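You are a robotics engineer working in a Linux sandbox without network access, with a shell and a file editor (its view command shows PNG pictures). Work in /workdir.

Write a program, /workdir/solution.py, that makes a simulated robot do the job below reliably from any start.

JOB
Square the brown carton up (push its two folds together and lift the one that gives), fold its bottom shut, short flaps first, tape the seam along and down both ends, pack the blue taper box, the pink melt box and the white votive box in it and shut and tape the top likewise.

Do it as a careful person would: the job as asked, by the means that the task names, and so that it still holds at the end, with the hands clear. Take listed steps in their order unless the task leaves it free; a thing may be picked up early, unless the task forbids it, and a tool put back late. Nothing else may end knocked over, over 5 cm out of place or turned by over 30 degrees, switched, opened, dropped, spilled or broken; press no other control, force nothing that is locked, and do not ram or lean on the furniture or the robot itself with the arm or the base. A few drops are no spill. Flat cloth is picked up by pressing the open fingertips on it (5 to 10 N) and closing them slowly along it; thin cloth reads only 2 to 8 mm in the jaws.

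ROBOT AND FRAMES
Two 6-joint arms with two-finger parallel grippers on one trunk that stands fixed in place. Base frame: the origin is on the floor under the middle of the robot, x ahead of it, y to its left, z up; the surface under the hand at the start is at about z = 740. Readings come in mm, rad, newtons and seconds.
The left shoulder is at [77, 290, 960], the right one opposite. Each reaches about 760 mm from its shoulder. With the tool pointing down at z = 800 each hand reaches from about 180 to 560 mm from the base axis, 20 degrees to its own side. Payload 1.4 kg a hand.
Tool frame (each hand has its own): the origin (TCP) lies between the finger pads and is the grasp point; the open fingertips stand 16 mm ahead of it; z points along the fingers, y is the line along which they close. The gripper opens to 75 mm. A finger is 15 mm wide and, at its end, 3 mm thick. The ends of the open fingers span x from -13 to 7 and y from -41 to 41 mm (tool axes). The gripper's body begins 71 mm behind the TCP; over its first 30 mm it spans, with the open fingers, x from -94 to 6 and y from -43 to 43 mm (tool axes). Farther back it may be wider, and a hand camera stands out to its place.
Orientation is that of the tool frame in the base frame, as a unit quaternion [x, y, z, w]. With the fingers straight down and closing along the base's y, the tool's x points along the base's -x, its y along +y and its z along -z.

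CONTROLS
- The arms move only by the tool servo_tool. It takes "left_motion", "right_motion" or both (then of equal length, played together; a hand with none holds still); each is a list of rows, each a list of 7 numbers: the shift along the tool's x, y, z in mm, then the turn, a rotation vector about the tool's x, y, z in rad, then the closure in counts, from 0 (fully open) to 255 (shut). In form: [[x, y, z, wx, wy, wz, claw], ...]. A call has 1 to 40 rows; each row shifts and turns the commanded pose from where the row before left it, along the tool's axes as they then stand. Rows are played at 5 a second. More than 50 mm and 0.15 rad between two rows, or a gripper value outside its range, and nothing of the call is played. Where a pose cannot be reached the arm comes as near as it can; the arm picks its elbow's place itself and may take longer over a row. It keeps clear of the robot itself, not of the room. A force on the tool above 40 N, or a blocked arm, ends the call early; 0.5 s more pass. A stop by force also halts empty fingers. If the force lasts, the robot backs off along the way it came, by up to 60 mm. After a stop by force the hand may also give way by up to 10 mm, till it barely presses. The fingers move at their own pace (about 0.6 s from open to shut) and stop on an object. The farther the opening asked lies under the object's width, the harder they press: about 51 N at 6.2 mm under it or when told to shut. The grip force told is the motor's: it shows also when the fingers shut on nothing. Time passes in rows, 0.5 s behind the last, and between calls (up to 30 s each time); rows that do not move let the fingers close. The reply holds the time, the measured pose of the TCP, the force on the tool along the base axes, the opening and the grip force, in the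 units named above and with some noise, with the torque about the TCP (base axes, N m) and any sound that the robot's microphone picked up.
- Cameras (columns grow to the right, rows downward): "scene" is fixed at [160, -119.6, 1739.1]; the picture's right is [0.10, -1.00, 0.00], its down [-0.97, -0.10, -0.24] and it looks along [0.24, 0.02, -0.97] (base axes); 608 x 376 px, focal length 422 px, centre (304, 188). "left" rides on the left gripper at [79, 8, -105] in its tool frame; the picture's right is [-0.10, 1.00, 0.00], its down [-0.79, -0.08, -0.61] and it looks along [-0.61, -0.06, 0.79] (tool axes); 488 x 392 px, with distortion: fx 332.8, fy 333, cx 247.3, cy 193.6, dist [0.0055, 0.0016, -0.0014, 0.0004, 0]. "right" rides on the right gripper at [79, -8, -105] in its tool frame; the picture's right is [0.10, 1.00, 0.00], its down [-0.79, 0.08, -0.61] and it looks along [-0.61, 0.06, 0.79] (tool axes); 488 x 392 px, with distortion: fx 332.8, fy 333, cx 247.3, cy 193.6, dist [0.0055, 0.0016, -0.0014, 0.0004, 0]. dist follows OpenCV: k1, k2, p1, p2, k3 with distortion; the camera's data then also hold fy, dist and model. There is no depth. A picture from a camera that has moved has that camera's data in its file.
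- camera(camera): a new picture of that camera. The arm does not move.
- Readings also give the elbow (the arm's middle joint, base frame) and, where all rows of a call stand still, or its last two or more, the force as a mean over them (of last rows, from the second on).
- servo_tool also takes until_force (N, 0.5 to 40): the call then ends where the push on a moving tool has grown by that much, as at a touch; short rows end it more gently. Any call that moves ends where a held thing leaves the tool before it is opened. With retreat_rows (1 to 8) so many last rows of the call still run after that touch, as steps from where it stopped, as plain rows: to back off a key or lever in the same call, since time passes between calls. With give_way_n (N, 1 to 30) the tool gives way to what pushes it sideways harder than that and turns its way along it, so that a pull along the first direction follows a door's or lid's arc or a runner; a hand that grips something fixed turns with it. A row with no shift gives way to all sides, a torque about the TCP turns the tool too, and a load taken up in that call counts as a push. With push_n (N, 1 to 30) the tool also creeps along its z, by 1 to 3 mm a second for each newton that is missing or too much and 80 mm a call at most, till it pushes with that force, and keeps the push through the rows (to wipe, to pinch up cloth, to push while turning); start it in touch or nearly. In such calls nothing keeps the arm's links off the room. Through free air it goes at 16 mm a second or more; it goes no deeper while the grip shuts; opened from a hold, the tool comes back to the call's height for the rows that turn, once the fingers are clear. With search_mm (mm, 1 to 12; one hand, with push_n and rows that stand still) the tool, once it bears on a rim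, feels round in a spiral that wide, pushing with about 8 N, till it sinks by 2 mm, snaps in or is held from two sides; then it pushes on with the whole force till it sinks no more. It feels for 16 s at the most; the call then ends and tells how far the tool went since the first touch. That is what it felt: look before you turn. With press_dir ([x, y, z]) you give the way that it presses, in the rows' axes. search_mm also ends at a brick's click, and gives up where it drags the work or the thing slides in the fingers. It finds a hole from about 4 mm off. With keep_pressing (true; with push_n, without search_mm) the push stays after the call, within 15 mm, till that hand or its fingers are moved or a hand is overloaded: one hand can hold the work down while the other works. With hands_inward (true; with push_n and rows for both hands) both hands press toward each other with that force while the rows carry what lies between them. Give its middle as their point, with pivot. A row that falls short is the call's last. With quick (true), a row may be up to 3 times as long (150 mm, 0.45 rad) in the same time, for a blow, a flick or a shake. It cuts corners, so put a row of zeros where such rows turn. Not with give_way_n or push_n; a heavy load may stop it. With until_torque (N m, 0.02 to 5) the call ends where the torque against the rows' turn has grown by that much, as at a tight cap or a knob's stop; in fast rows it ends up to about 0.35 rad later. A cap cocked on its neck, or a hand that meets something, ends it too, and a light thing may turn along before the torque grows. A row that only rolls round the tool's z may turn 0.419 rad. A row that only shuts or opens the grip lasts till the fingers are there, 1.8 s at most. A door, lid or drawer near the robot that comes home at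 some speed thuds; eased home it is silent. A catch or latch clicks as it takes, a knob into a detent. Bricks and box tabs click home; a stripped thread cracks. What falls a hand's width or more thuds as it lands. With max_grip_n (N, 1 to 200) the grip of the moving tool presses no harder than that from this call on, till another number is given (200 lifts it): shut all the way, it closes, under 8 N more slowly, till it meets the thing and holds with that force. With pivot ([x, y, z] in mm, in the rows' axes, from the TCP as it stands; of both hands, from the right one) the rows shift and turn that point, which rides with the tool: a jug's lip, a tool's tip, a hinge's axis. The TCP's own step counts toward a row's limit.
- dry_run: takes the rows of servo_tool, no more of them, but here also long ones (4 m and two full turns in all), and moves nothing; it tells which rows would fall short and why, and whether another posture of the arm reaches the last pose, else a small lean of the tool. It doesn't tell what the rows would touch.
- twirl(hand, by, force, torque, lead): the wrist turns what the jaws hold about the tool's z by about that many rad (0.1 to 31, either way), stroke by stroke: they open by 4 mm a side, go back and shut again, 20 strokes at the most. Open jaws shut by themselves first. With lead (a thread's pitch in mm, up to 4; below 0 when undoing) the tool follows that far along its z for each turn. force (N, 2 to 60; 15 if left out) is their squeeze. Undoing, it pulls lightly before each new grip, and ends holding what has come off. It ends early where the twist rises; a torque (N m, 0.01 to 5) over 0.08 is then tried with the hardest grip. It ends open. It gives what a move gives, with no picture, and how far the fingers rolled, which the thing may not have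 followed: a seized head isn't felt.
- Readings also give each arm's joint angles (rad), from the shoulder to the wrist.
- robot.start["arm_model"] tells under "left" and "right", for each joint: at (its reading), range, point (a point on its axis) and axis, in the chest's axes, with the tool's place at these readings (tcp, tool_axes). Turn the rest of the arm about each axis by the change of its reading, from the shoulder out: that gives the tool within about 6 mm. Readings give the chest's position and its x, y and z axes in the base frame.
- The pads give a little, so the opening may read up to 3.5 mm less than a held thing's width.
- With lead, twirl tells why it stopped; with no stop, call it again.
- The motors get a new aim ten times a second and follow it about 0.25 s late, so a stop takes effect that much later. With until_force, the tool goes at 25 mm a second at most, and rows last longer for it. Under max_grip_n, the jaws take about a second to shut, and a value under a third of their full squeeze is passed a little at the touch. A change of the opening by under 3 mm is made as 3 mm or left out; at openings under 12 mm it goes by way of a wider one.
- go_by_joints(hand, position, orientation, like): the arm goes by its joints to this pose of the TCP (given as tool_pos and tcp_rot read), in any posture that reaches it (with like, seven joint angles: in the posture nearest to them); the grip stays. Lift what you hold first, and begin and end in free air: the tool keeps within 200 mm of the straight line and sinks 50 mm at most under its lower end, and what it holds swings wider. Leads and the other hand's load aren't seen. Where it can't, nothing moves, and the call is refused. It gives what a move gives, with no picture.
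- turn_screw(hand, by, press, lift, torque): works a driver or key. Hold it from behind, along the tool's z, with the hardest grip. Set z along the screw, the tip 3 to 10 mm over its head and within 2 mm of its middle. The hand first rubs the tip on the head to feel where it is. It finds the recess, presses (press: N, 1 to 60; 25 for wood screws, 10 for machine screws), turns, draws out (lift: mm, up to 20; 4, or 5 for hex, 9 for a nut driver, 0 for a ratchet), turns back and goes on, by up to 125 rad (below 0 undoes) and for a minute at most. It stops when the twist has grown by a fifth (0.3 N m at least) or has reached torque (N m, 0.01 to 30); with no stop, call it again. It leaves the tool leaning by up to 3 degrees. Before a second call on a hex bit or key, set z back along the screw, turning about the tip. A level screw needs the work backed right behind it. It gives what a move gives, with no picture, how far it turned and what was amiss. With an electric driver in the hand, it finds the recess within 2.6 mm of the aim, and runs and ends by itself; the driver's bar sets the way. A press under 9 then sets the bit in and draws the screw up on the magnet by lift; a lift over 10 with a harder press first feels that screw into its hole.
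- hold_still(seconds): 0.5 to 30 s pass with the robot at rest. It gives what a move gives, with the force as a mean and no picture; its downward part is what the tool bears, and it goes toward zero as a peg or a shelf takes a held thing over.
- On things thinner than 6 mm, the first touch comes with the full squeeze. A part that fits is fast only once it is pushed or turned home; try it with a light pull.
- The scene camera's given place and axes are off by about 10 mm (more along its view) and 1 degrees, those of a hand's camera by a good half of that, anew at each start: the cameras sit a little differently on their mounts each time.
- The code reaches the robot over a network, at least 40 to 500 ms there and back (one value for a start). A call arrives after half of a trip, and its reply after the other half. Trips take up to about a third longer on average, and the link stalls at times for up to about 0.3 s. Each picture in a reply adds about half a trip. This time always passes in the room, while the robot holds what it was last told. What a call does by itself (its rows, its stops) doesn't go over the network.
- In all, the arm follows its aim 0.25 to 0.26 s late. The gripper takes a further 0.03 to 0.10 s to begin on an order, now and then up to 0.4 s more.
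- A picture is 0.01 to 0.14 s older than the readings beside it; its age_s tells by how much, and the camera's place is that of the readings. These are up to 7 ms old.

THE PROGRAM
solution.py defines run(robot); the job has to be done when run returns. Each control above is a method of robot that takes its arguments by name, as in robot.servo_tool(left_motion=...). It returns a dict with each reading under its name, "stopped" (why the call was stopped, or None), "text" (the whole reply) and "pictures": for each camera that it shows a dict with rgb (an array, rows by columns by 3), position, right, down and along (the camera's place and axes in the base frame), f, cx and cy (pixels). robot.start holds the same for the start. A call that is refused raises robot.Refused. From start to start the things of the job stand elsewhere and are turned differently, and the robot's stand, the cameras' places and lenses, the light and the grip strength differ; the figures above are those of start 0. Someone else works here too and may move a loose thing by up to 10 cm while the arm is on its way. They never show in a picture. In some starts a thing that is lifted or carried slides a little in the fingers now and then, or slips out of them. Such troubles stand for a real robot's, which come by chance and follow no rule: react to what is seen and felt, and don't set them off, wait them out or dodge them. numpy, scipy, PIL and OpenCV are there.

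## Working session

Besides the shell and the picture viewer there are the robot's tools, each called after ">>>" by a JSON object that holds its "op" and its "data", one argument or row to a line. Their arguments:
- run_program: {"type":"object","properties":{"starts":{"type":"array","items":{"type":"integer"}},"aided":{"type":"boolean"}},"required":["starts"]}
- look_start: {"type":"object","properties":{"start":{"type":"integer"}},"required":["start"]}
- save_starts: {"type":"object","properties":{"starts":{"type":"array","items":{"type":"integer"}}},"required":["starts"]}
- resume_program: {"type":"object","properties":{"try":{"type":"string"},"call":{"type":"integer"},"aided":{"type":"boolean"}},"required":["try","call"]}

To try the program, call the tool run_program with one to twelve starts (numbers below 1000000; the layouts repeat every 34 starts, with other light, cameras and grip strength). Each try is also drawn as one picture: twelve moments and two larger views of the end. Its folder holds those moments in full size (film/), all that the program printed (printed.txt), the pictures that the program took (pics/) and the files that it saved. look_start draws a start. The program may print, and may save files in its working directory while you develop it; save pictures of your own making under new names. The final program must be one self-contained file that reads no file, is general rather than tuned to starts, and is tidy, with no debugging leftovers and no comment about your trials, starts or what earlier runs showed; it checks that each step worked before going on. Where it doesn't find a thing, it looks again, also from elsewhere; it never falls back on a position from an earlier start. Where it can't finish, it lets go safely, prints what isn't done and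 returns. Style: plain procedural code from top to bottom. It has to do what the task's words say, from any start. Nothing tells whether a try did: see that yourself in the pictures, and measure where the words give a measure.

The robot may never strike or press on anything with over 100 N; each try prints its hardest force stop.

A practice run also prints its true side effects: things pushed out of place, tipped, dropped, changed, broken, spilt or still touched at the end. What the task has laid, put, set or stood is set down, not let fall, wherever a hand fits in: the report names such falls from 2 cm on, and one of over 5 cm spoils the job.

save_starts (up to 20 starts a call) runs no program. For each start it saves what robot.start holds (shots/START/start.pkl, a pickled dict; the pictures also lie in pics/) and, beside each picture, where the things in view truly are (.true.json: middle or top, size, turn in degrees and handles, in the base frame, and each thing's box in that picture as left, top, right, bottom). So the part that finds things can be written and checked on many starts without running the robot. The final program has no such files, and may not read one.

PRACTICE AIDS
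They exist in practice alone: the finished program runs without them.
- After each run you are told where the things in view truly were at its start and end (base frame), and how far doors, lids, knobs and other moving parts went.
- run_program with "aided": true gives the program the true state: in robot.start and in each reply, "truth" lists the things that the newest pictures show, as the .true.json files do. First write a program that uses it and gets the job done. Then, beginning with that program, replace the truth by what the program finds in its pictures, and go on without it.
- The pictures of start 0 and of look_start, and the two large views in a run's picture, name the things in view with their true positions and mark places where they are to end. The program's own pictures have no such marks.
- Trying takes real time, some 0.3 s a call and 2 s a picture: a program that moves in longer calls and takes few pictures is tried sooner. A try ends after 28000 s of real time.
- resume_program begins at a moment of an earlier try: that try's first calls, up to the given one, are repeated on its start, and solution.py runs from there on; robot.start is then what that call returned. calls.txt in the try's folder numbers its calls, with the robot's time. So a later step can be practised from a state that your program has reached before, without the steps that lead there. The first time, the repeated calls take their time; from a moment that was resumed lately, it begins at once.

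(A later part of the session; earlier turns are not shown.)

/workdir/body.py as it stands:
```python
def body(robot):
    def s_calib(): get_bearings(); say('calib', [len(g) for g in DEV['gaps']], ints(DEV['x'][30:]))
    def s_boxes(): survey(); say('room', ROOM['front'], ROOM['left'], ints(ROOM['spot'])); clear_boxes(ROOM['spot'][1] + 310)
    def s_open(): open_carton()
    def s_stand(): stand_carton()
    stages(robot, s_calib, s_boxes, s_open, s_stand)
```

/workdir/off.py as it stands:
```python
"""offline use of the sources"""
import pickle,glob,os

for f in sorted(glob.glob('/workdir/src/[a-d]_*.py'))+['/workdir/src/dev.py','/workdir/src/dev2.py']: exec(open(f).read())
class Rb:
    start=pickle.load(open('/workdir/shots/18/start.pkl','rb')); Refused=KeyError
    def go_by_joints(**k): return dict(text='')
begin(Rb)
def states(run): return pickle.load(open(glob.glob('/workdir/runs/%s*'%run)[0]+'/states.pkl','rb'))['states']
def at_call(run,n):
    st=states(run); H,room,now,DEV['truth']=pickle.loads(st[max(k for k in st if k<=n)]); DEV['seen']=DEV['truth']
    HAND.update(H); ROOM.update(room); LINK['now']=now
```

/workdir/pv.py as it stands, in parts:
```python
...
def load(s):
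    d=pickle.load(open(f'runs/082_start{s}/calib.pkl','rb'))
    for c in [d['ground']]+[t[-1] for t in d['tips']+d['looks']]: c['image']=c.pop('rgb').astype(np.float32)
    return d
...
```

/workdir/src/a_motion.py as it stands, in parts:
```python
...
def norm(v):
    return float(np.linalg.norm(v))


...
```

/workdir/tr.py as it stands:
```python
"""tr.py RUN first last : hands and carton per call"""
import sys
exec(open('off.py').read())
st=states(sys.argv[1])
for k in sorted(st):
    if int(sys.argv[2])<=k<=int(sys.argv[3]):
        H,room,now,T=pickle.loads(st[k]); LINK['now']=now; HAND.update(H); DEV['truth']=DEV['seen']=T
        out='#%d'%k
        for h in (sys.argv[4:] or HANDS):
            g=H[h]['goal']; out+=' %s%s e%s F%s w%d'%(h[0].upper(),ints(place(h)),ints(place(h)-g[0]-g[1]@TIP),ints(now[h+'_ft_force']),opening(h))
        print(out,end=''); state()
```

```bash
cd /workdir && sed -i 's/H,room,now,T=pickle.loads(st\[k\]); /H,room,now,T=pickle.loads(st[k]); /; s/^st=states(sys.argv\[1\])/st=states(sys.argv[1]); ARM.update(pickle.load(open(glob.glob("runs\/%s*"%sys.argv[1])[0]+"\/states.pkl","rb"))["arm"])/; s/opening(h))$/opening(h))+(" q"+ints(np.degrees(joints(h)))+" lag"+str(np.degrees(H[h]["told"]-joints(h))) if os.environ.get("Q") else "")/' tr.py && echo "say=print" >> off.py && Q=1 python tr.py 087_start27 90 119 left | cut -c1-150; python - <<'E'
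import pickle,glob,numpy as np
for f in glob.glob('/workdir/runs/087*/states.pkl'):
    L=pickle.load(open(f,'rb'))['log']; E=np.array([[*e,free] for n,name,d in L for e,free in d.values()])
    print(f[-22:],[(np.round(E[E[:,3]==k,:3].mean(0),1),np.round(E[E[:,3]==k,:3].std(0),1)) for k in (1,0)],[(n,name,np.round(e)) for n,name,d in L for e,fr in d.values() if np.linalg.norm(e)>7])
E
```

```text
#90 L(317,-64,756) e(-1,1,-1) F(0,0,2) w0 q(65,38,114,2,106,-54) lag[-0.3  1.2  0.8 -1.5  1.1  0.9]  root(467,-61,742) y-93 t0
#91 L(312,-55,736) e(-7,10,-7) F(0,0,13) w0 q(65,41,115,1,106,-54) lag[-0.3  4.2  1.7  3.1 -3.9  2. ]  root(467,-61,742) y-93 t0
#92 L(314,-56,738) e(0,0,-5) F(-3,0,7) w0 q(65,40,114,0,106,-54) lag[-0.3  1.8  0.3 -2.   0.4  0.6]  root(467,-61,742) y-93 t0
#94 L(339,-72,742) e(0,0,0) F(0,0,0) w0 q(63,42,111,-2,105,-56) lag[0. 0. 0. 0. 0. 0.]  root(473,-61,742) y-95 t0
#95 L(351,-67,748) e(8,0,3) F(-2,0,-4) w0 q(61,42,110,-1,105,-57) lag[-0.8 -2.7 -1.6 -0.6  0.9 -1.3]  root(479,-60,742) y-97 t0
#96 L(356,-66,748) e(11,1,5) F(-5,4,2) w0 q(61,42,110,-1,105,-58) lag[-0.6  1.1 -1.5 -3.1  0.7 -1.3]  root(484,-61,742) y-98 t0 lbf=-2
#97 L(354,-63,738) e(8,4,-3) F(1,-1,10) w0 q(61,43,110,-1,105,-58) lag[-0.1  4.1  1.7  5.4 -5.7  1.1]  root(486,-61,742) y-98 t0
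#98 L(354,-63,738) e(8,4,-3) F(0,-1,12) w0 q(61,43,110,-1,105,-58) lag[-0.1  4.1  1.6  5.5 -5.7  1.1]  root(486,-61,742) y-98 t0
#99 L(354,-63,738) e(8,4,-3) F(0,-1,12) w0 q(61,43,110,-1,105,-58) lag[-0.1  4.1  1.6  5.6 -5.7  1.1]  root(486,-61,742) y-98 t0
#100 L(354,-63,738) e(8,4,-4) F(-1,1,12) w0 q(61,43,110,-1,105,-58) lag[-0.1  4.1  1.6  5.5 -5.7  1.1]  root(486,-61,742) y-98 t0
#101 L(354,-63,738) e(8,4,-4) F(-1,0,12) w0 q(61,43,110,-1,105,-58) lag[-0.1  4.1  1.6  5.5 -5.7  1.1]  root(486,-61,742) y-98 t0
#102 L(354,-63,738) e(8,4,-4) F(-1,1,12) w0 q(61,43,110,-1,105,-58) lag[-0.1  4.1  1.6  5.5 -5.7  1.1]  root(486,-61,742) y-98 t0
#103 L(354,-63,738) e(8,4,-4) F(-2,0,11) w0 q(61,43,110,-1,105,-58) lag[-0.1  4.1  1.6  5.4 -5.7  1.1]  root(487,-61,742) y-98 t0
#104 L(351,-63,737) e(5,4,-5) F(0,1,14) w0 q(61,43,110,-1,105,-58) lag[ 0.5  5.   2.2  6.3 -9.3  1.7]  root(486,-61,742) y-98 t0
#105 L(351,-63,736) e(5,4,-5) F(-1,4,16) w0 q(61,43,110,-1,104,-58) lag[  0.5   5.1   2.2   6.  -10.    1.8]  root(486,-61,742) y-98 t0
#106 L(351,-64,737) e(5,3,-5) F(-1,3,17) w0 q(61,43,110,-1,104,-58) lag[  0.6   5.1   2.    5.4 -10.5   1.7]  root(486,-61,742) y-98 t0
#107 L(351,-64,737) e(5,3,-5) F(-1,5,17) w0 q(61,43,110,-1,104,-58) lag[  0.6   5.    2.    5.4 -10.5   1.7]  root(486,-61,742) y-98 t0
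#108 L(351,-64,737) e(5,3,-5) F(0,4,16) w0 q(61,43,110,-1,104,-58) lag[  0.6   5.    2.    5.4 -10.5   1.7]  root(486,-61,742) y-98 t0
#109 L(351,-64,737) e(5,3,-5) F(0,4,17) w0 q(61,43,110,-1,104,-58) lag[  0.6   5.    2.    5.4 -10.5   1.7]  root(486,-61,742) y-98 t0
#110 L(351,-64,737) e(5,3,-5) F(-1,4,16) w0 q(61,43,110,-1,104,-58) lag[  0.6   5.    2.    5.4 -10.5   1.7]  root(486,-61,742) y-98 t0
#111 L(351,-64,737) e(5,3,-5) F(0,4,17) w0 q(61,43,110,-1,104,-58) lag[  0.6   5.    2.1   5.4 -10.5   1.7]  root(486,-61,742) y-98 t0
#112 L(351,-64,737) e(5,3,-5) F(-1,4,16) w0 q(61,43,110,-1,104,-58) lag[  0.6   5.    2.1   5.4 -10.5   1.7]  root(486,-61,742) y-98 t0
#113 L(351,-64,737) e(5,3,-5) F(-1,4,17) w0 q(61,43,110,-1,104,-58) lag[  0.6   5.    2.1   5.4 -10.5   1.7]  root(486,-61,742) y-98 t0
#114 L(351,-64,737) e(5,3,-5) F(-1,3,17) w0 q(61,43,110,-1,104,-58) lag[  0.6   5.    2.1   5.4 -10.4   1.7]  root(486,-61,742) y-98 t0
#115 L(351,-64,737) e(5,3,-5) F(-1,5,16) w0 q(61,43,110,-1,104,-58) lag[  0.6   5.    2.1   5.4 -10.4   1.7]  root(486,-62,742) y-98 t0
#116 L(350,-64,736) e(5,3,-5) F(-2,0,22) w1 q(61,43,110,-1,104,-59) lag[  0.6   5.    2.    5.3 -10.3   2.6]  root(486,-62,742) y-98 t0
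#117 L(350,-64,736) e(5,3,-6) F(-5,-1,27) w1 q(61,43,110,-1,104,-60) lag[  0.6   5.    1.8   5.6 -10.2   3.7]  root(487,-61,742) y-98 t0
#118 L(351,-65,736) e(5,3,-5) F(-2,5,17) w0 q(61,43,110,-1,104,-60) lag[  0.6   5.    1.9   5.6 -10.4   3.3]  root(487,-62,742) y-98 t0
#119 L(351,-64,736) e(0,0,0) F(-1,6,18) w0 q(61,43,110,-1,104,-59) lag[  0.6   5.    1.9   5.6 -10.4   3.2]  root(487,-62,742) y-98 t0
087_start27/states.pkl [(array([ 4.3,  3.3, 13.2]), array([12.3,  7.9, 41.7])), (array([-2.1,  0.2, -1.8]), array([2. , 1.3, 8. ]))] [(4, 'park', array([-8., -2.,  1.])), (69, 'take_box', array([-7.,  5., -9.])), (71, 'take_box', array([ -5.,   2., -23.])), (79, 'drag_flat', array([-7., -4., -3.])), (81, 'drag_flat', array([-8.,  6., -8.])), (86, 'park', array([-7.,  2.,  1.])), (88, 'pin_lower_layer', array([-7.,  6., -5.])), (90, 'pin_lower_layer', array([-7., -5., -6.])), (98, 'lift_off', array([28., 12., 84.])), (99, 'square_up', array([31., 20., 34.])), (100, 'square_up', array([36., 23., 36.])), (119, 'square_up', array([ 6., -5., 49.])), (120, 'square_up', array([ 1., -4.,  6.])), (122, 'park', array([  1.,  -5., -58.])), (124, 'pin_lower_layer', array([20., 23., 82.])), (127, 'pin_lower_layer', array([30., 25., 86.])), (135, 'lift_off', array([27., 13., 98.])), (138, 'park', array([  4.,  -6., -79.])), (140, 'pin_lower_layer', array([23., 23., 98.])), (143, 'pin_lower_layer', array([ 37.,  23., 101.])), (151, 'lift_off', array([ 30.,  11., 115.])), (154, 'park', array([  6.,  -6., -94.])), (156, 'pin_lower_layer', array([ 24.,  22., 112.])), (159, 'pin_lower_layer', array([ 42.,  23., 116.])), (167, 'lift_off', array([ 29.,   8., 136.]))]
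087_start23/states.pkl [(array([5.1, 3.1, 4.4]), array([13.8, 10.4, 41.4])), (array([-0.8, -0.4,  1.8]), array([2.5, 1.1, 8.5]))] [(8, 'get_bearings', array([-3., -7.,  1.])), (59, 'take_box', array([-3.,  0., -9.])), (66, 'take_box', array([ 6., -3.,  3.])), (69, 'take_box', array([ 5., -1., 24.])), (77, 'drag_flat', array([-12.,  -2.,  -1.])), (78, 'drag_flat', array([ 2., 10., -3.])), (79, 'drag_flat', array([-7.,  1., -9.])), (88, 'pin_lower_layer', array([-3.,  4., -5.])), (98, 'lift_off', array([33., 16., 77.])), (101, 'park', array([ 16.,  -4., -89.])), (103, 'pin_lower_layer', array([20., 30., 77.])), (105, 'pin_lower_layer', array([29., 30., 75.])), (113, 'lift_off', array([ 35.,  20., 103.])), (114, 'square_up', array([ 1., -7.,  4.])), (117, 'park', array([  23.,   -9., -118.])), (119, 'pin_lower_layer', array([28., 31., 95.])), (121, 'pin_lower_layer', array([42., 33., 96.])), (128, 'lift_off', array([ 30.,  20., 103.])), (132, 'park', array([  22.,   -7., -117.])), (134, 'drag_flat', array([-14.,  -3.,  -2.])), (135, 'drag_flat', array([45., 29., 57.])), (136, 'drag_flat', array([50., 36., 56.])), (144, 'park', array([-1., -8., -5.])), (144, 'park', array([  27.,  -10., -115.]))]
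/087_start7/states.pkl [(array([-1.7,  0.5,  0.9]), array([2.9, 3.3, 3. ])), (array([-1.3,  0.9, -0.6]), array([1.8, 2. , 2. ]))] [(4, 'park', array([-6., 10., -5.])), (22, 'get_bearings', array([-8.,  3., -3.])), (31, 'get_bearings', array([ 3.,  6., 11.])), (45, 'take_box', array([ 4., -7.,  4.])), (51, 'lay_box', array([-5.,  5., -4.])), (55, 'take_box', array([-5., -6.,  1.]))]
087_start12/states.pkl [(array([-0.3,  0.3, -0.5]), array([3.2, 2.3, 2.4])), (array([-0.3, -0.4, -0.6]), array([2.7, 1.7, 5.1]))] [(4, 'park', array([-3.,  2., -7.])), (42, 'take_box', array([-12.,  -2.,  -3.])), (47, 'take_box', array([ 1., -3., -9.])), (57, 'take_box', array([ 4., -1.,  8.]))]
/087_start4/states.pkl [(array([-1.8,  0. ,  0. ]), array([3. , 2.5, 2.9])), (array([-3.1, -0.8,  0.1]), array([3.9, 2.2, 1.6]))] [(16, 'get_bearings', array([-5., -7.,  0.])), (50, 'lay_box', array([-11.,  -5.,   0.])), (56, 'take_box', array([-6.,  2., -4.])), (57, 'take_box', array([-6.,  2., 12.])), (65, 'take_box', array([-12.,   3.,  -1.]))]
```

```bash
cd /workdir; ls; wc -l src/*.py body.py; cat src/a_motion.py
```

```text
body.py
body_calib.py
body_full.py
body_main.py
body_pack.py
body_turn.py
cam.py
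fr.py
kin.py
lay.py
lib0.py
lib1.py
mk.sh
mock.py
mont.py
off.py
old
pics
pr.sh
pv.py
runs
shots
show.py
solution.py
src
start0
t10.py
t11.py
t12.py
t13.py
t14.py
t15.py
t16.py
t17.py
t17b.py
t18.py
t19.py
t20.py
t21.py
t22.py
t23.py
t24.py
t25.py
t26.py
t27.py
t28.py
t29.py
t30.py
t31.py
t32.py
t33.py
t34.py
t4.py
t5.py
t6.py
t7.py
t8.py
t9.py
tr.py
trf.py
tv.py
view
  456 src/a_motion.py
  214 src/b_vision.py
  114 src/b_vision2.py
   69 src/b_vision3.py
  542 src/c_steps.py
   69 src/d_job.py
   91 src/dev.py
   71 src/dev2.py
    6 body.py
 1632 total
"""Squares up a carton, tapes its bottom, packs three boxes into it and tapes its top.

Lengths are in mm, angles in degrees (joint readings in rad) and forces in newtons.
"""
import math
from contextlib import suppress
from functools import partial
from itertools import product

import cv2
import numpy as np
from scipy.optimize import least_squares
from scipy.spatial.transform import Rotation

HANDS = ('left', 'right')
X, Y, Z = np.eye(3)
TABLE = 740.0

LINK = {}   # the robot and its newest readings
ARM = {}    # for each hand: its kinematic model
HAND = {}   # for each hand: what it was last told and what it holds
ROOM = {}   # what has been found in the room


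class Trouble(Exception):
    """A step did not work."""


# ---------------------------------------------------------------- geometry

def vec(*values):
    return np.array(values, float)


def cos(degrees):
    return math.cos(math.radians(degrees))


def sin(degrees):
    return math.sin(math.radians(degrees))


def norm(v):
    return float(np.linalg.norm(v))


def unit(v):
    return np.asarray(v, float) / norm(v)


def level(point):
    """The place on the table under a point."""
    return vec(point[0], point[1], TABLE)


def heading(degrees):
    return vec(cos(degrees), sin(degrees), 0)


def bearing(v):
    return math.degrees(math.atan2(v[1], v[0]))


def wrap(degrees, period=360):
    return (degrees + period / 2) % period - period / 2


def frame(z, x):
    """Axes with the given z, and with x as near the given one as it can be."""
    z = unit(z)
    x = unit(x - z * (x @ z))
    return np.column_stack([x, np.cross(z, x), z])


def matrix(turn):
    return cv2.Rodrigues(np.asarray(turn, float))[0]


def rotvec(R):
    return Rotation.from_matrix(R).as_rotvec()


def about(axis, degrees):
    return matrix(unit(axis) * math.radians(degrees))


def between(a, b, share):
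    return a[0] + (b[0] - a[0]) * share, a[1] @ matrix(rotvec(a[1].T @ b[1]) * share)


def steps(a, b, shift, turn):
    """How many steps of at most this shift and turn (rad) lead from one pose to another."""
    return max(1, math.ceil(max(norm(a[0] - b[0]) / shift, norm(rotvec(a[1].T @ b[1])) / turn) - 1e-6))


# ---------------------------------------------------------------- kinematics

JOINTS = [0, 1, 3, 4, 5, 6]
TIP = vec(-3, 0, 16)                                      # middle of the fingertips, tool frame
STIFFNESS = vec(80, 80, 80, 10, 10, 10)                   # of the joints, N m / rad
FRICTION = vec(0.58, 0.78, 0.64, 0.22, 0.19, 0.16)        # of unloaded joints, N m
BINDING = vec(0.16, 0.16, 0.16, 0.03, 0.03, 0.03)         # share of a joint's load that adds to its friction
SAG = 0.04                                                # share of the arm's weight that the motors leave unborne
EXACT = np.zeros(15)   # an arm's errors: of its six joints, of its base's place, of its camera's place and turn


def load_arms(start):
    chest = vec(*start['chest position'])
    for hand in HANDS:
        model = start['arm_model'][hand]
        ARM[hand] = dict(at=np.array(model['at'])[JOINTS], range=np.array(model['range'])[JOINTS],
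                         points=np.array(model['point'])[JOINTS] + chest,
                         axes=np.array([unit(a) for a in np.array(model['axis'])[JOINTS]]),
                         p=vec(*model['tcp']) + chest, R=np.array(model['tool_axes']).T, errors=EXACT)
        HAND[hand] = dict(claw=0, load=None, held=[])
        anchor(hand)


def forward(hand, q, errors=None):
    """Tool position, tool axes, joint points and joint axes where the joints read q."""
    arm = ARM[hand]
    errors = arm['errors'] if errors is None else errors
    R, shift, points, axes = np.eye(3), errors[6:9], [], []
    for point, axis, angle in zip(arm['points'], arm['axes'], q + np.radians(errors[:6]) - arm['at']):
        points.append(R @ point + shift)
        axes.append(R @ axis)
        R = R @ matrix(axis * angle)
        shift = points[-1] - R @ point
    return R @ arm['p'] + shift, R @ arm['R'], np.array(points), np.array(axes)


def inverse(hand, p, R, q, rounds=40):
    """Joint angles near q that reach a pose, and by how much they miss it."""
    low, high = ARM[hand]['range'].T
    for _ in range(rounds):
        now, axes_now, points, axes = forward(hand, q)
        miss = np.r_[p - now, 200 * rotvec(R @ axes_now.T)]
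        if norm(miss) < 0.1:
            break
        slope = np.vstack([np.cross(axes, now - points).T, 200 * axes.T])
        change = np.linalg.solve(slope.T @ slope + 30 * np.eye(6), slope.T @ miss)
        q = np.clip(q + change * min(1, 0.4 / np.abs(change).max()), low + 0.02, high - 0.02)
    return q, norm(miss)


def shoulder(hand):
    return ARM[hand]['points'][0]


def facing(hand, p, roll=0.0):
    """Joint angles with the arm turned toward a point and the hand pointing down."""
    turn = math.radians(bearing(p - shoulder(hand))) * ARM[hand]['axes'][0][2]
    return vec(turn, 0.4, 1.4, 1.0, math.pi / 2, roll)


def best_posture(hand, point, R, on, weights, margin):
    """Joint angles, clear of their limits, that bring the tool's point `on` to `point` in axes near R."""
    low, high = ARM[hand]['range'].T
    low, high = low + np.radians(margin + vec(0, 0, 14, 0, 0, 0)), high - math.radians(margin)
    weigh = 40 * np.diag(weights) @ R.T

    def miss(q):
        p, axes = forward(hand, q)[:2]
        return np.r_[p + axes @ on - point, weigh @ rotvec(axes @ R.T)]

    def slope(q):
        p, tool_axes, points, axes = forward(hand, q)
        return np.vstack([np.cross(axes, p + tool_axes @ on - points).T, weigh @ axes.T])

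    return least_squares(miss, facing(hand, point), slope, (low, high), xtol=1e-3, ftol=1e-4, max_nfev=60).x


def nearest(hand, point, R, on=TIP, weights=(1, 1, 1), margin=8):
    """The axes nearest to R in which the arm brings the tool's point `on` to `point`."""
    return forward(hand, best_posture(hand, point, R, on, weights, margin))[1]


def posture(hand, p, R):
    """Joint angles that reach a pose, or None."""
    for roll in (0, -1.5, 1.5, None):
        start = best_posture(hand, p, R, 0 * TIP, (3, 3, 3), 2) if roll is None else facing(hand, p, roll)
        q, miss = inverse(hand, p, R, start, 30)
        if miss < 3:
            return q
    return None


# ---------------------------------------------------------------- motion

def call(control, **arguments):
    reply = getattr(LINK['robot'], control)(**arguments)
    if 'left_tool_pos' in reply:
        LINK['now'] = reply
    return reply


def joints(hand):
    return np.array(LINK['now'][hand + '_joint angles'])[JOINTS]


def reading(hand):
    now = LINK['now']
    return joints(hand), vec(*now[hand + '_tool_pos']), Rotation.from_quat(now[hand + '_tcp_rot']).as_matrix()


def corrected(hand, q, p, R, errors=None):
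    """Where the tool truly is at these readings."""
    read, true = forward(hand, q, EXACT), forward(hand, q, errors)
    return p + true[0] - read[0], true[1] @ read[1].T @ R


def pose(hand):
    return corrected(hand, *reading(hand))


def place(hand, on=TIP):
    p, R = pose(hand)
    return p + R @ on


def opening(hand):
    return LINK['now'][hand + '_gripper_width']


def way(point, R, force=None, gap=None, on=TIP):
    """A waypoint: the tool's point `on` lies at `point` and pushes with `force`, the jaws `gap` apart."""
    return (point - R @ on, R, None if gap is None else round(255 * (1 - gap / 75)),
            None if force is None else (force, on))


def leads(hand, q, push):
    """How far the soft joints have to be led to bear their load and to push, and how much farther to move."""
    p, R, points, axes = forward(hand, q)
    weight, torque = np.zeros(6), np.zeros(6)
    for last, middle, force in ((2, points[1:3].mean(axis=0), 13), (3, points[2:4].mean(axis=0), 10),
                                (6, p + R @ vec(-35, 0, -140), 15)):
        weight[:last] += np.cross(axes, middle - points)[:last, 2] * force / 1000
    for burden in (HAND[hand]['load'], push):
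        if burden is not None:
            torque += np.cross(axes, p + R @ burden[1] - points) @ burden[0] / 1000
    return (torque + SAG * weight) / STIFFNESS, (FRICTION + BINDING * np.abs(weight + torque)) / STIFFNESS


def anchor(hand):
    """Makes the pose that the arm reads its commanded pose, from which all later rows count."""
    q, p, R = reading(hand)
    with suppress(LINK['robot'].Refused):
        call('go_by_joints', hand=hand, position=p.tolist(), orientation=Rotation.from_matrix(R).as_quat().tolist(),
             like=LINK['now'][hand + '_joint angles'])
    HAND[hand].update(told=q, aim=(p, R), push=None)
    adopt(hand)


def adopt(hand, normals=(), on=TIP):
    """Lets the next move start from where the hand has got to, so that it makes up what is missing.

    Along the normals of what the point `on` presses against, the goal stays, and so does the force.
    """
    state = HAND[hand]
    p, R = pose(hand)
    for normal in normals:
        p = p + normal * (normal @ (state['goal'][0] + state['goal'][1] @ on - p - R @ on))
    q = inverse(hand, p, R, joints(hand))[0]
    lead, friction = leads(hand, q, state['push'])
    trail = np.clip((state['told'] - q - lead) / friction, -1, 1)
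    state.update(goal=(p, R), q=q, trail=trail, extra=state['told'] - q - lead - friction * trail)


def blend(a, b, share):
    if a is None and b is None:
        return None
    a, b = a or (0 * b[0], b[1]), b or (0 * a[0], a[1])
    return a[0] + (b[0] - a[0]) * share, a[1] + (b[1] - a[1]) * share


def advance(hand, last, goal, **changes):
    """The state in which the hand is at a goal near the last one."""
    q, miss = inverse(hand, *goal, last['q'])
    if miss > 20:
        raise Trouble('a pose is out of reach')
    state = dict(last, goal=goal, q=q, trail=np.clip(last['trail'] + (q - last['q']) / 0.002, -1, 1), **changes)
    lead, friction = leads(hand, q, state['push'])
    low, high = ARM[hand]['range'].T
    told = np.clip(q + lead + friction * state['trail'] + state['extra'], low + 0.005, high - 0.005)
    return dict(state, told=told, aim=forward(hand, told, EXACT)[:2])


def plan(ways, shift, turn, swing, free):
    """The states that the hands pass through, one for each row."""
    states = {hand: [dict(HAND[hand])] for hand in ways}
    for index in range(len(next(iter(ways.values())))):
        starts = {hand: states[hand][-1] for hand in ways}
        ends = {hand: (*ways[hand][index], None, None)[:4] for hand in ways}
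        count = max(steps(starts[hand]['goal'], ends[hand], shift, turn) for hand in ways)
        if swing:
            arcs = {hand: posture(hand, *ends[hand][:2]) for hand in ways}
            if any(q is None for q in arcs.values()):
                raise Trouble('a pose is out of reach')
            count = max(count, *(int(np.abs(arcs[hand] - starts[hand]['q']).max() / (1.3 * turn)) for hand in ways))
        for share in np.arange(1, count + 1) / count:
            news = {}
            for hand in ways:
                start, (_, _, claw, push) = starts[hand], ends[hand]
                if swing:
                    goal = forward(hand, start['q'] + (arcs[hand] - start['q']) * share)[:2]
                else:
                    goal = between(start['goal'], ends[hand], share)
                news[hand] = advance(hand, states[hand][-1], goal, push=blend(start['push'], push, share),
                                     extra=start['extra'] * (1 - share * free), claw=start['claw'] if claw is None else claw)
            parts = max(steps(states[hand][-1]['aim'], news[hand]['aim'], 48, 0.145) for hand in ways)
            for hand, new in news.items():
                aim = states[hand][-1]['aim']
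                states[hand] += [dict(new, aim=between(aim, new['aim'], (k + 1) / parts)) for k in range(parts)]
    return states


def row(a, b, claw):
    return [*(a[1].T @ (b[0] - a[0])).tolist(), *rotvec(a[1].T @ b[1]).tolist(), claw]


def play(ways, shift=30, turn=0.11, rest=1, swing=False, free=False, **options):
    """Plays each hand's waypoints, in straight lines or (swing) by the joints. True if it got through."""
    states = plan(ways, shift, turn, swing, free)
    for hand in ways:
        states[hand] += states[hand][-1:] * rest
    for first in range(0, len(states[hand]) - 1, 40):
        parts = {hand: states[hand][first:first + 41] for hand in ways}
        rows = {hand + '_motion': [row(a['aim'], b['aim'], b['claw']) for a, b in zip(part, part[1:])]
                for hand, part in parts.items()}
        reply = call('servo_tool', **rows, **options)
        for hand, part in parts.items():
            HAND[hand] = dict(part[-1])
        if reply['stopped'] or 'out of reach' in reply['text']:
            for hand in ways:
                anchor(hand)
            return False
    return True


def press_on(ways, **options):
    """Like play, but from where the hands are: what holds them up meets more force with every call."""
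    for hand in ways:
        adopt(hand)
    return play(ways, **options)


def move(ways, **options):
    """Like play, but through free air: it drops the force that was built up before."""
    return press_on(ways, free=True, **options)


def grip(hand, gap, force=200):
    """Works the jaws in place and gives their opening."""
    state = HAND[hand]
    state['claw'] = round(255 * (1 - gap / 75))
    call('servo_tool', **{hand + '_motion': [[0] * 6 + [state['claw']]] * 3}, max_grip_n=force)
    return opening(hand)


# ---------------------------------------------------------------- ways through free air

FINGER = [(-3, 0, 8, 10), (-15, 3, -20, 22), (-15, 12, -55, 25), (-50, 12, -60, 25), (-80, 15, -62, 20)]
PALM = [(-44, 0, -110, 45), (-44, 0, -170, 45), (40, 0, -120, 12), (93, 0, -118, 22)]


def balls(hand, q, gap=None):
    """Middles and radii of balls that fill the hand, what it holds and the arm."""
    p, R, points, _ = forward(hand, q)
    half = (75 * (1 - HAND[hand]['claw'] / 255) if gap is None else gap) / 2
    fingers = [(x, side * (half + y), z, r) for side in (-1, 1) for x, y, z, r in FINGER]
    tool = np.array(fingers + PALM + HAND[hand]['held'], float)
    links = [points[k] + (points[k + 1] - points[k]) * share for k in (1, 2) for share in (0.3, 0.55, 0.8, 1)]
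    return np.vstack([p + tool[:, :3] @ R.T, links, points[4]]), np.r_[tool[:, 3], [45] * 9]


def clearance(hand, q, gap=None):
    """How far the arm stays from the table, the other arm, the robot's shelf and the carton."""
    middles, radii = balls(hand, q, gap)
    other = HANDS[hand == 'left']
    others, sizes = balls(other, HAND[other]['q'])
    room = np.minimum(middles[:, 2] - TABLE, (np.linalg.norm(middles[:, None] - others, axis=2) - sizes).min(axis=1))
    for middle, along, half, top in [(vec(60, 0, 0), X, (100, 500), 870), *ROOM.get('blocks', [])]:
        offset = middles - middle
        out = np.column_stack([np.abs(offset @ along) - half[0], np.abs(offset @ np.cross(Z, along)) - half[1],
                               middles[:, 2] - top])
        room = np.minimum(room, np.linalg.norm(np.maximum(out, 0), axis=1) + np.minimum(out.max(axis=1), 0))
    return (room - radii).min()


def raised(hand, q, rise):
    """Joint angles that hold the tool higher up, turned as little as may be."""
    p, R = forward(hand, q)[:2]
    up, miss = inverse(hand, p + Z * rise, R, q, 15)
    if miss < 1 and up[2] > min(q[2], 0.6) - 0.01 and abs(up[3]) < max(1.42, abs(q[3]) + 0.01):
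        return up
    up = q.copy()
    for _ in range(12):
        now, _, points, axes = forward(hand, up)
        slope = np.cross(axes, now - points).T[:, :3]
        up[:3] += 0.7 * np.linalg.solve(slope.T @ slope + 100 * np.eye(3), slope.T @ (p + Z * rise - now))
        up[2] = max(up[2], min(q[2], 0.6))
    low, high = ARM[hand]['range'].T
    return np.clip(up, low + 0.05, high - 0.05)


def free_rises(hand, q):
    """The postures straight above q, by their rise, from the first that is clear of everything."""
    above = {rise: raised(hand, q, rise) for rise in range(0, 281, 40)}
    room = {rise: min(clearance(hand, up), 5) for rise, up in above.items()}
    return {rise: up for rise, up in above.items() if rise >= max(room, key=room.get)}


def route(hand, end):
    """Waypoints that lead up, over and down to a pose."""
    first, last = joints(hand), posture(hand, *end[:2])
    if last is None:
        raise Trouble('a pose is out of reach')
    ups, downs = (free_rises(hand, q) for q in (first, last))
    spare = [clearance(hand, q) - 3 for q in (first, last)]
    low = [forward(hand, q)[0][2] - 3 for q in (first, last)]
    best = None
    for up, down in sorted(((a, b) for a in ups for b in downs), key=sum):
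        worst = 0
        for share in np.linspace(0, 1, 17):
            q = ups[up] + (downs[down] - ups[up]) * share
            need = min(25, spare[0] + 100 * share + up, spare[1] + 100 * (1 - share) + down)
            height = min(TABLE + 130, low[0] + 900 * share + up, low[1] + 900 * (1 - share) + down)
            worst = min(worst, clearance(hand, q) - need, forward(hand, q)[0][2] - height)
            if best is not None and worst <= best[0]:
                break
        if best is None or worst > best[0]:
            best = worst, [forward(hand, q)[:2] for q, rise in ((ups[up], up), (downs[down], down)) if rise]
        if worst >= 0:
            break
    return best[1] + [end]


def travel(hand, end):
    """Goes through free air to a waypoint."""
    if move({hand: route(hand, end)}, swing=True):
        return
    if not (park(hand) and move({hand: route(hand, end)}, swing=True)):
        raise Trouble('the %s arm was held up on its way' % hand)


def park(*hands):
    """Turns the arms aside, out of the scene camera's view of the table."""
    ways = {}
    for hand in hands or HANDS:
        out = heading(90 if hand == 'left' else -100)
        end = level(shoulder(hand)) + out * 290 + Z * 300, frame(out * sin(20) - Z * cos(20), -out)
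        if norm(pose(hand)[0] - end[0]) > 40:
            ways[hand] = route(hand, end)
    count = max(map(len, ways.values()), default=0)
    return not ways or move({hand: path + path[-1:] * (count - len(path)) for hand, path in ways.items()},
                            shift=45, turn=0.13, rest=0, swing=True)
```

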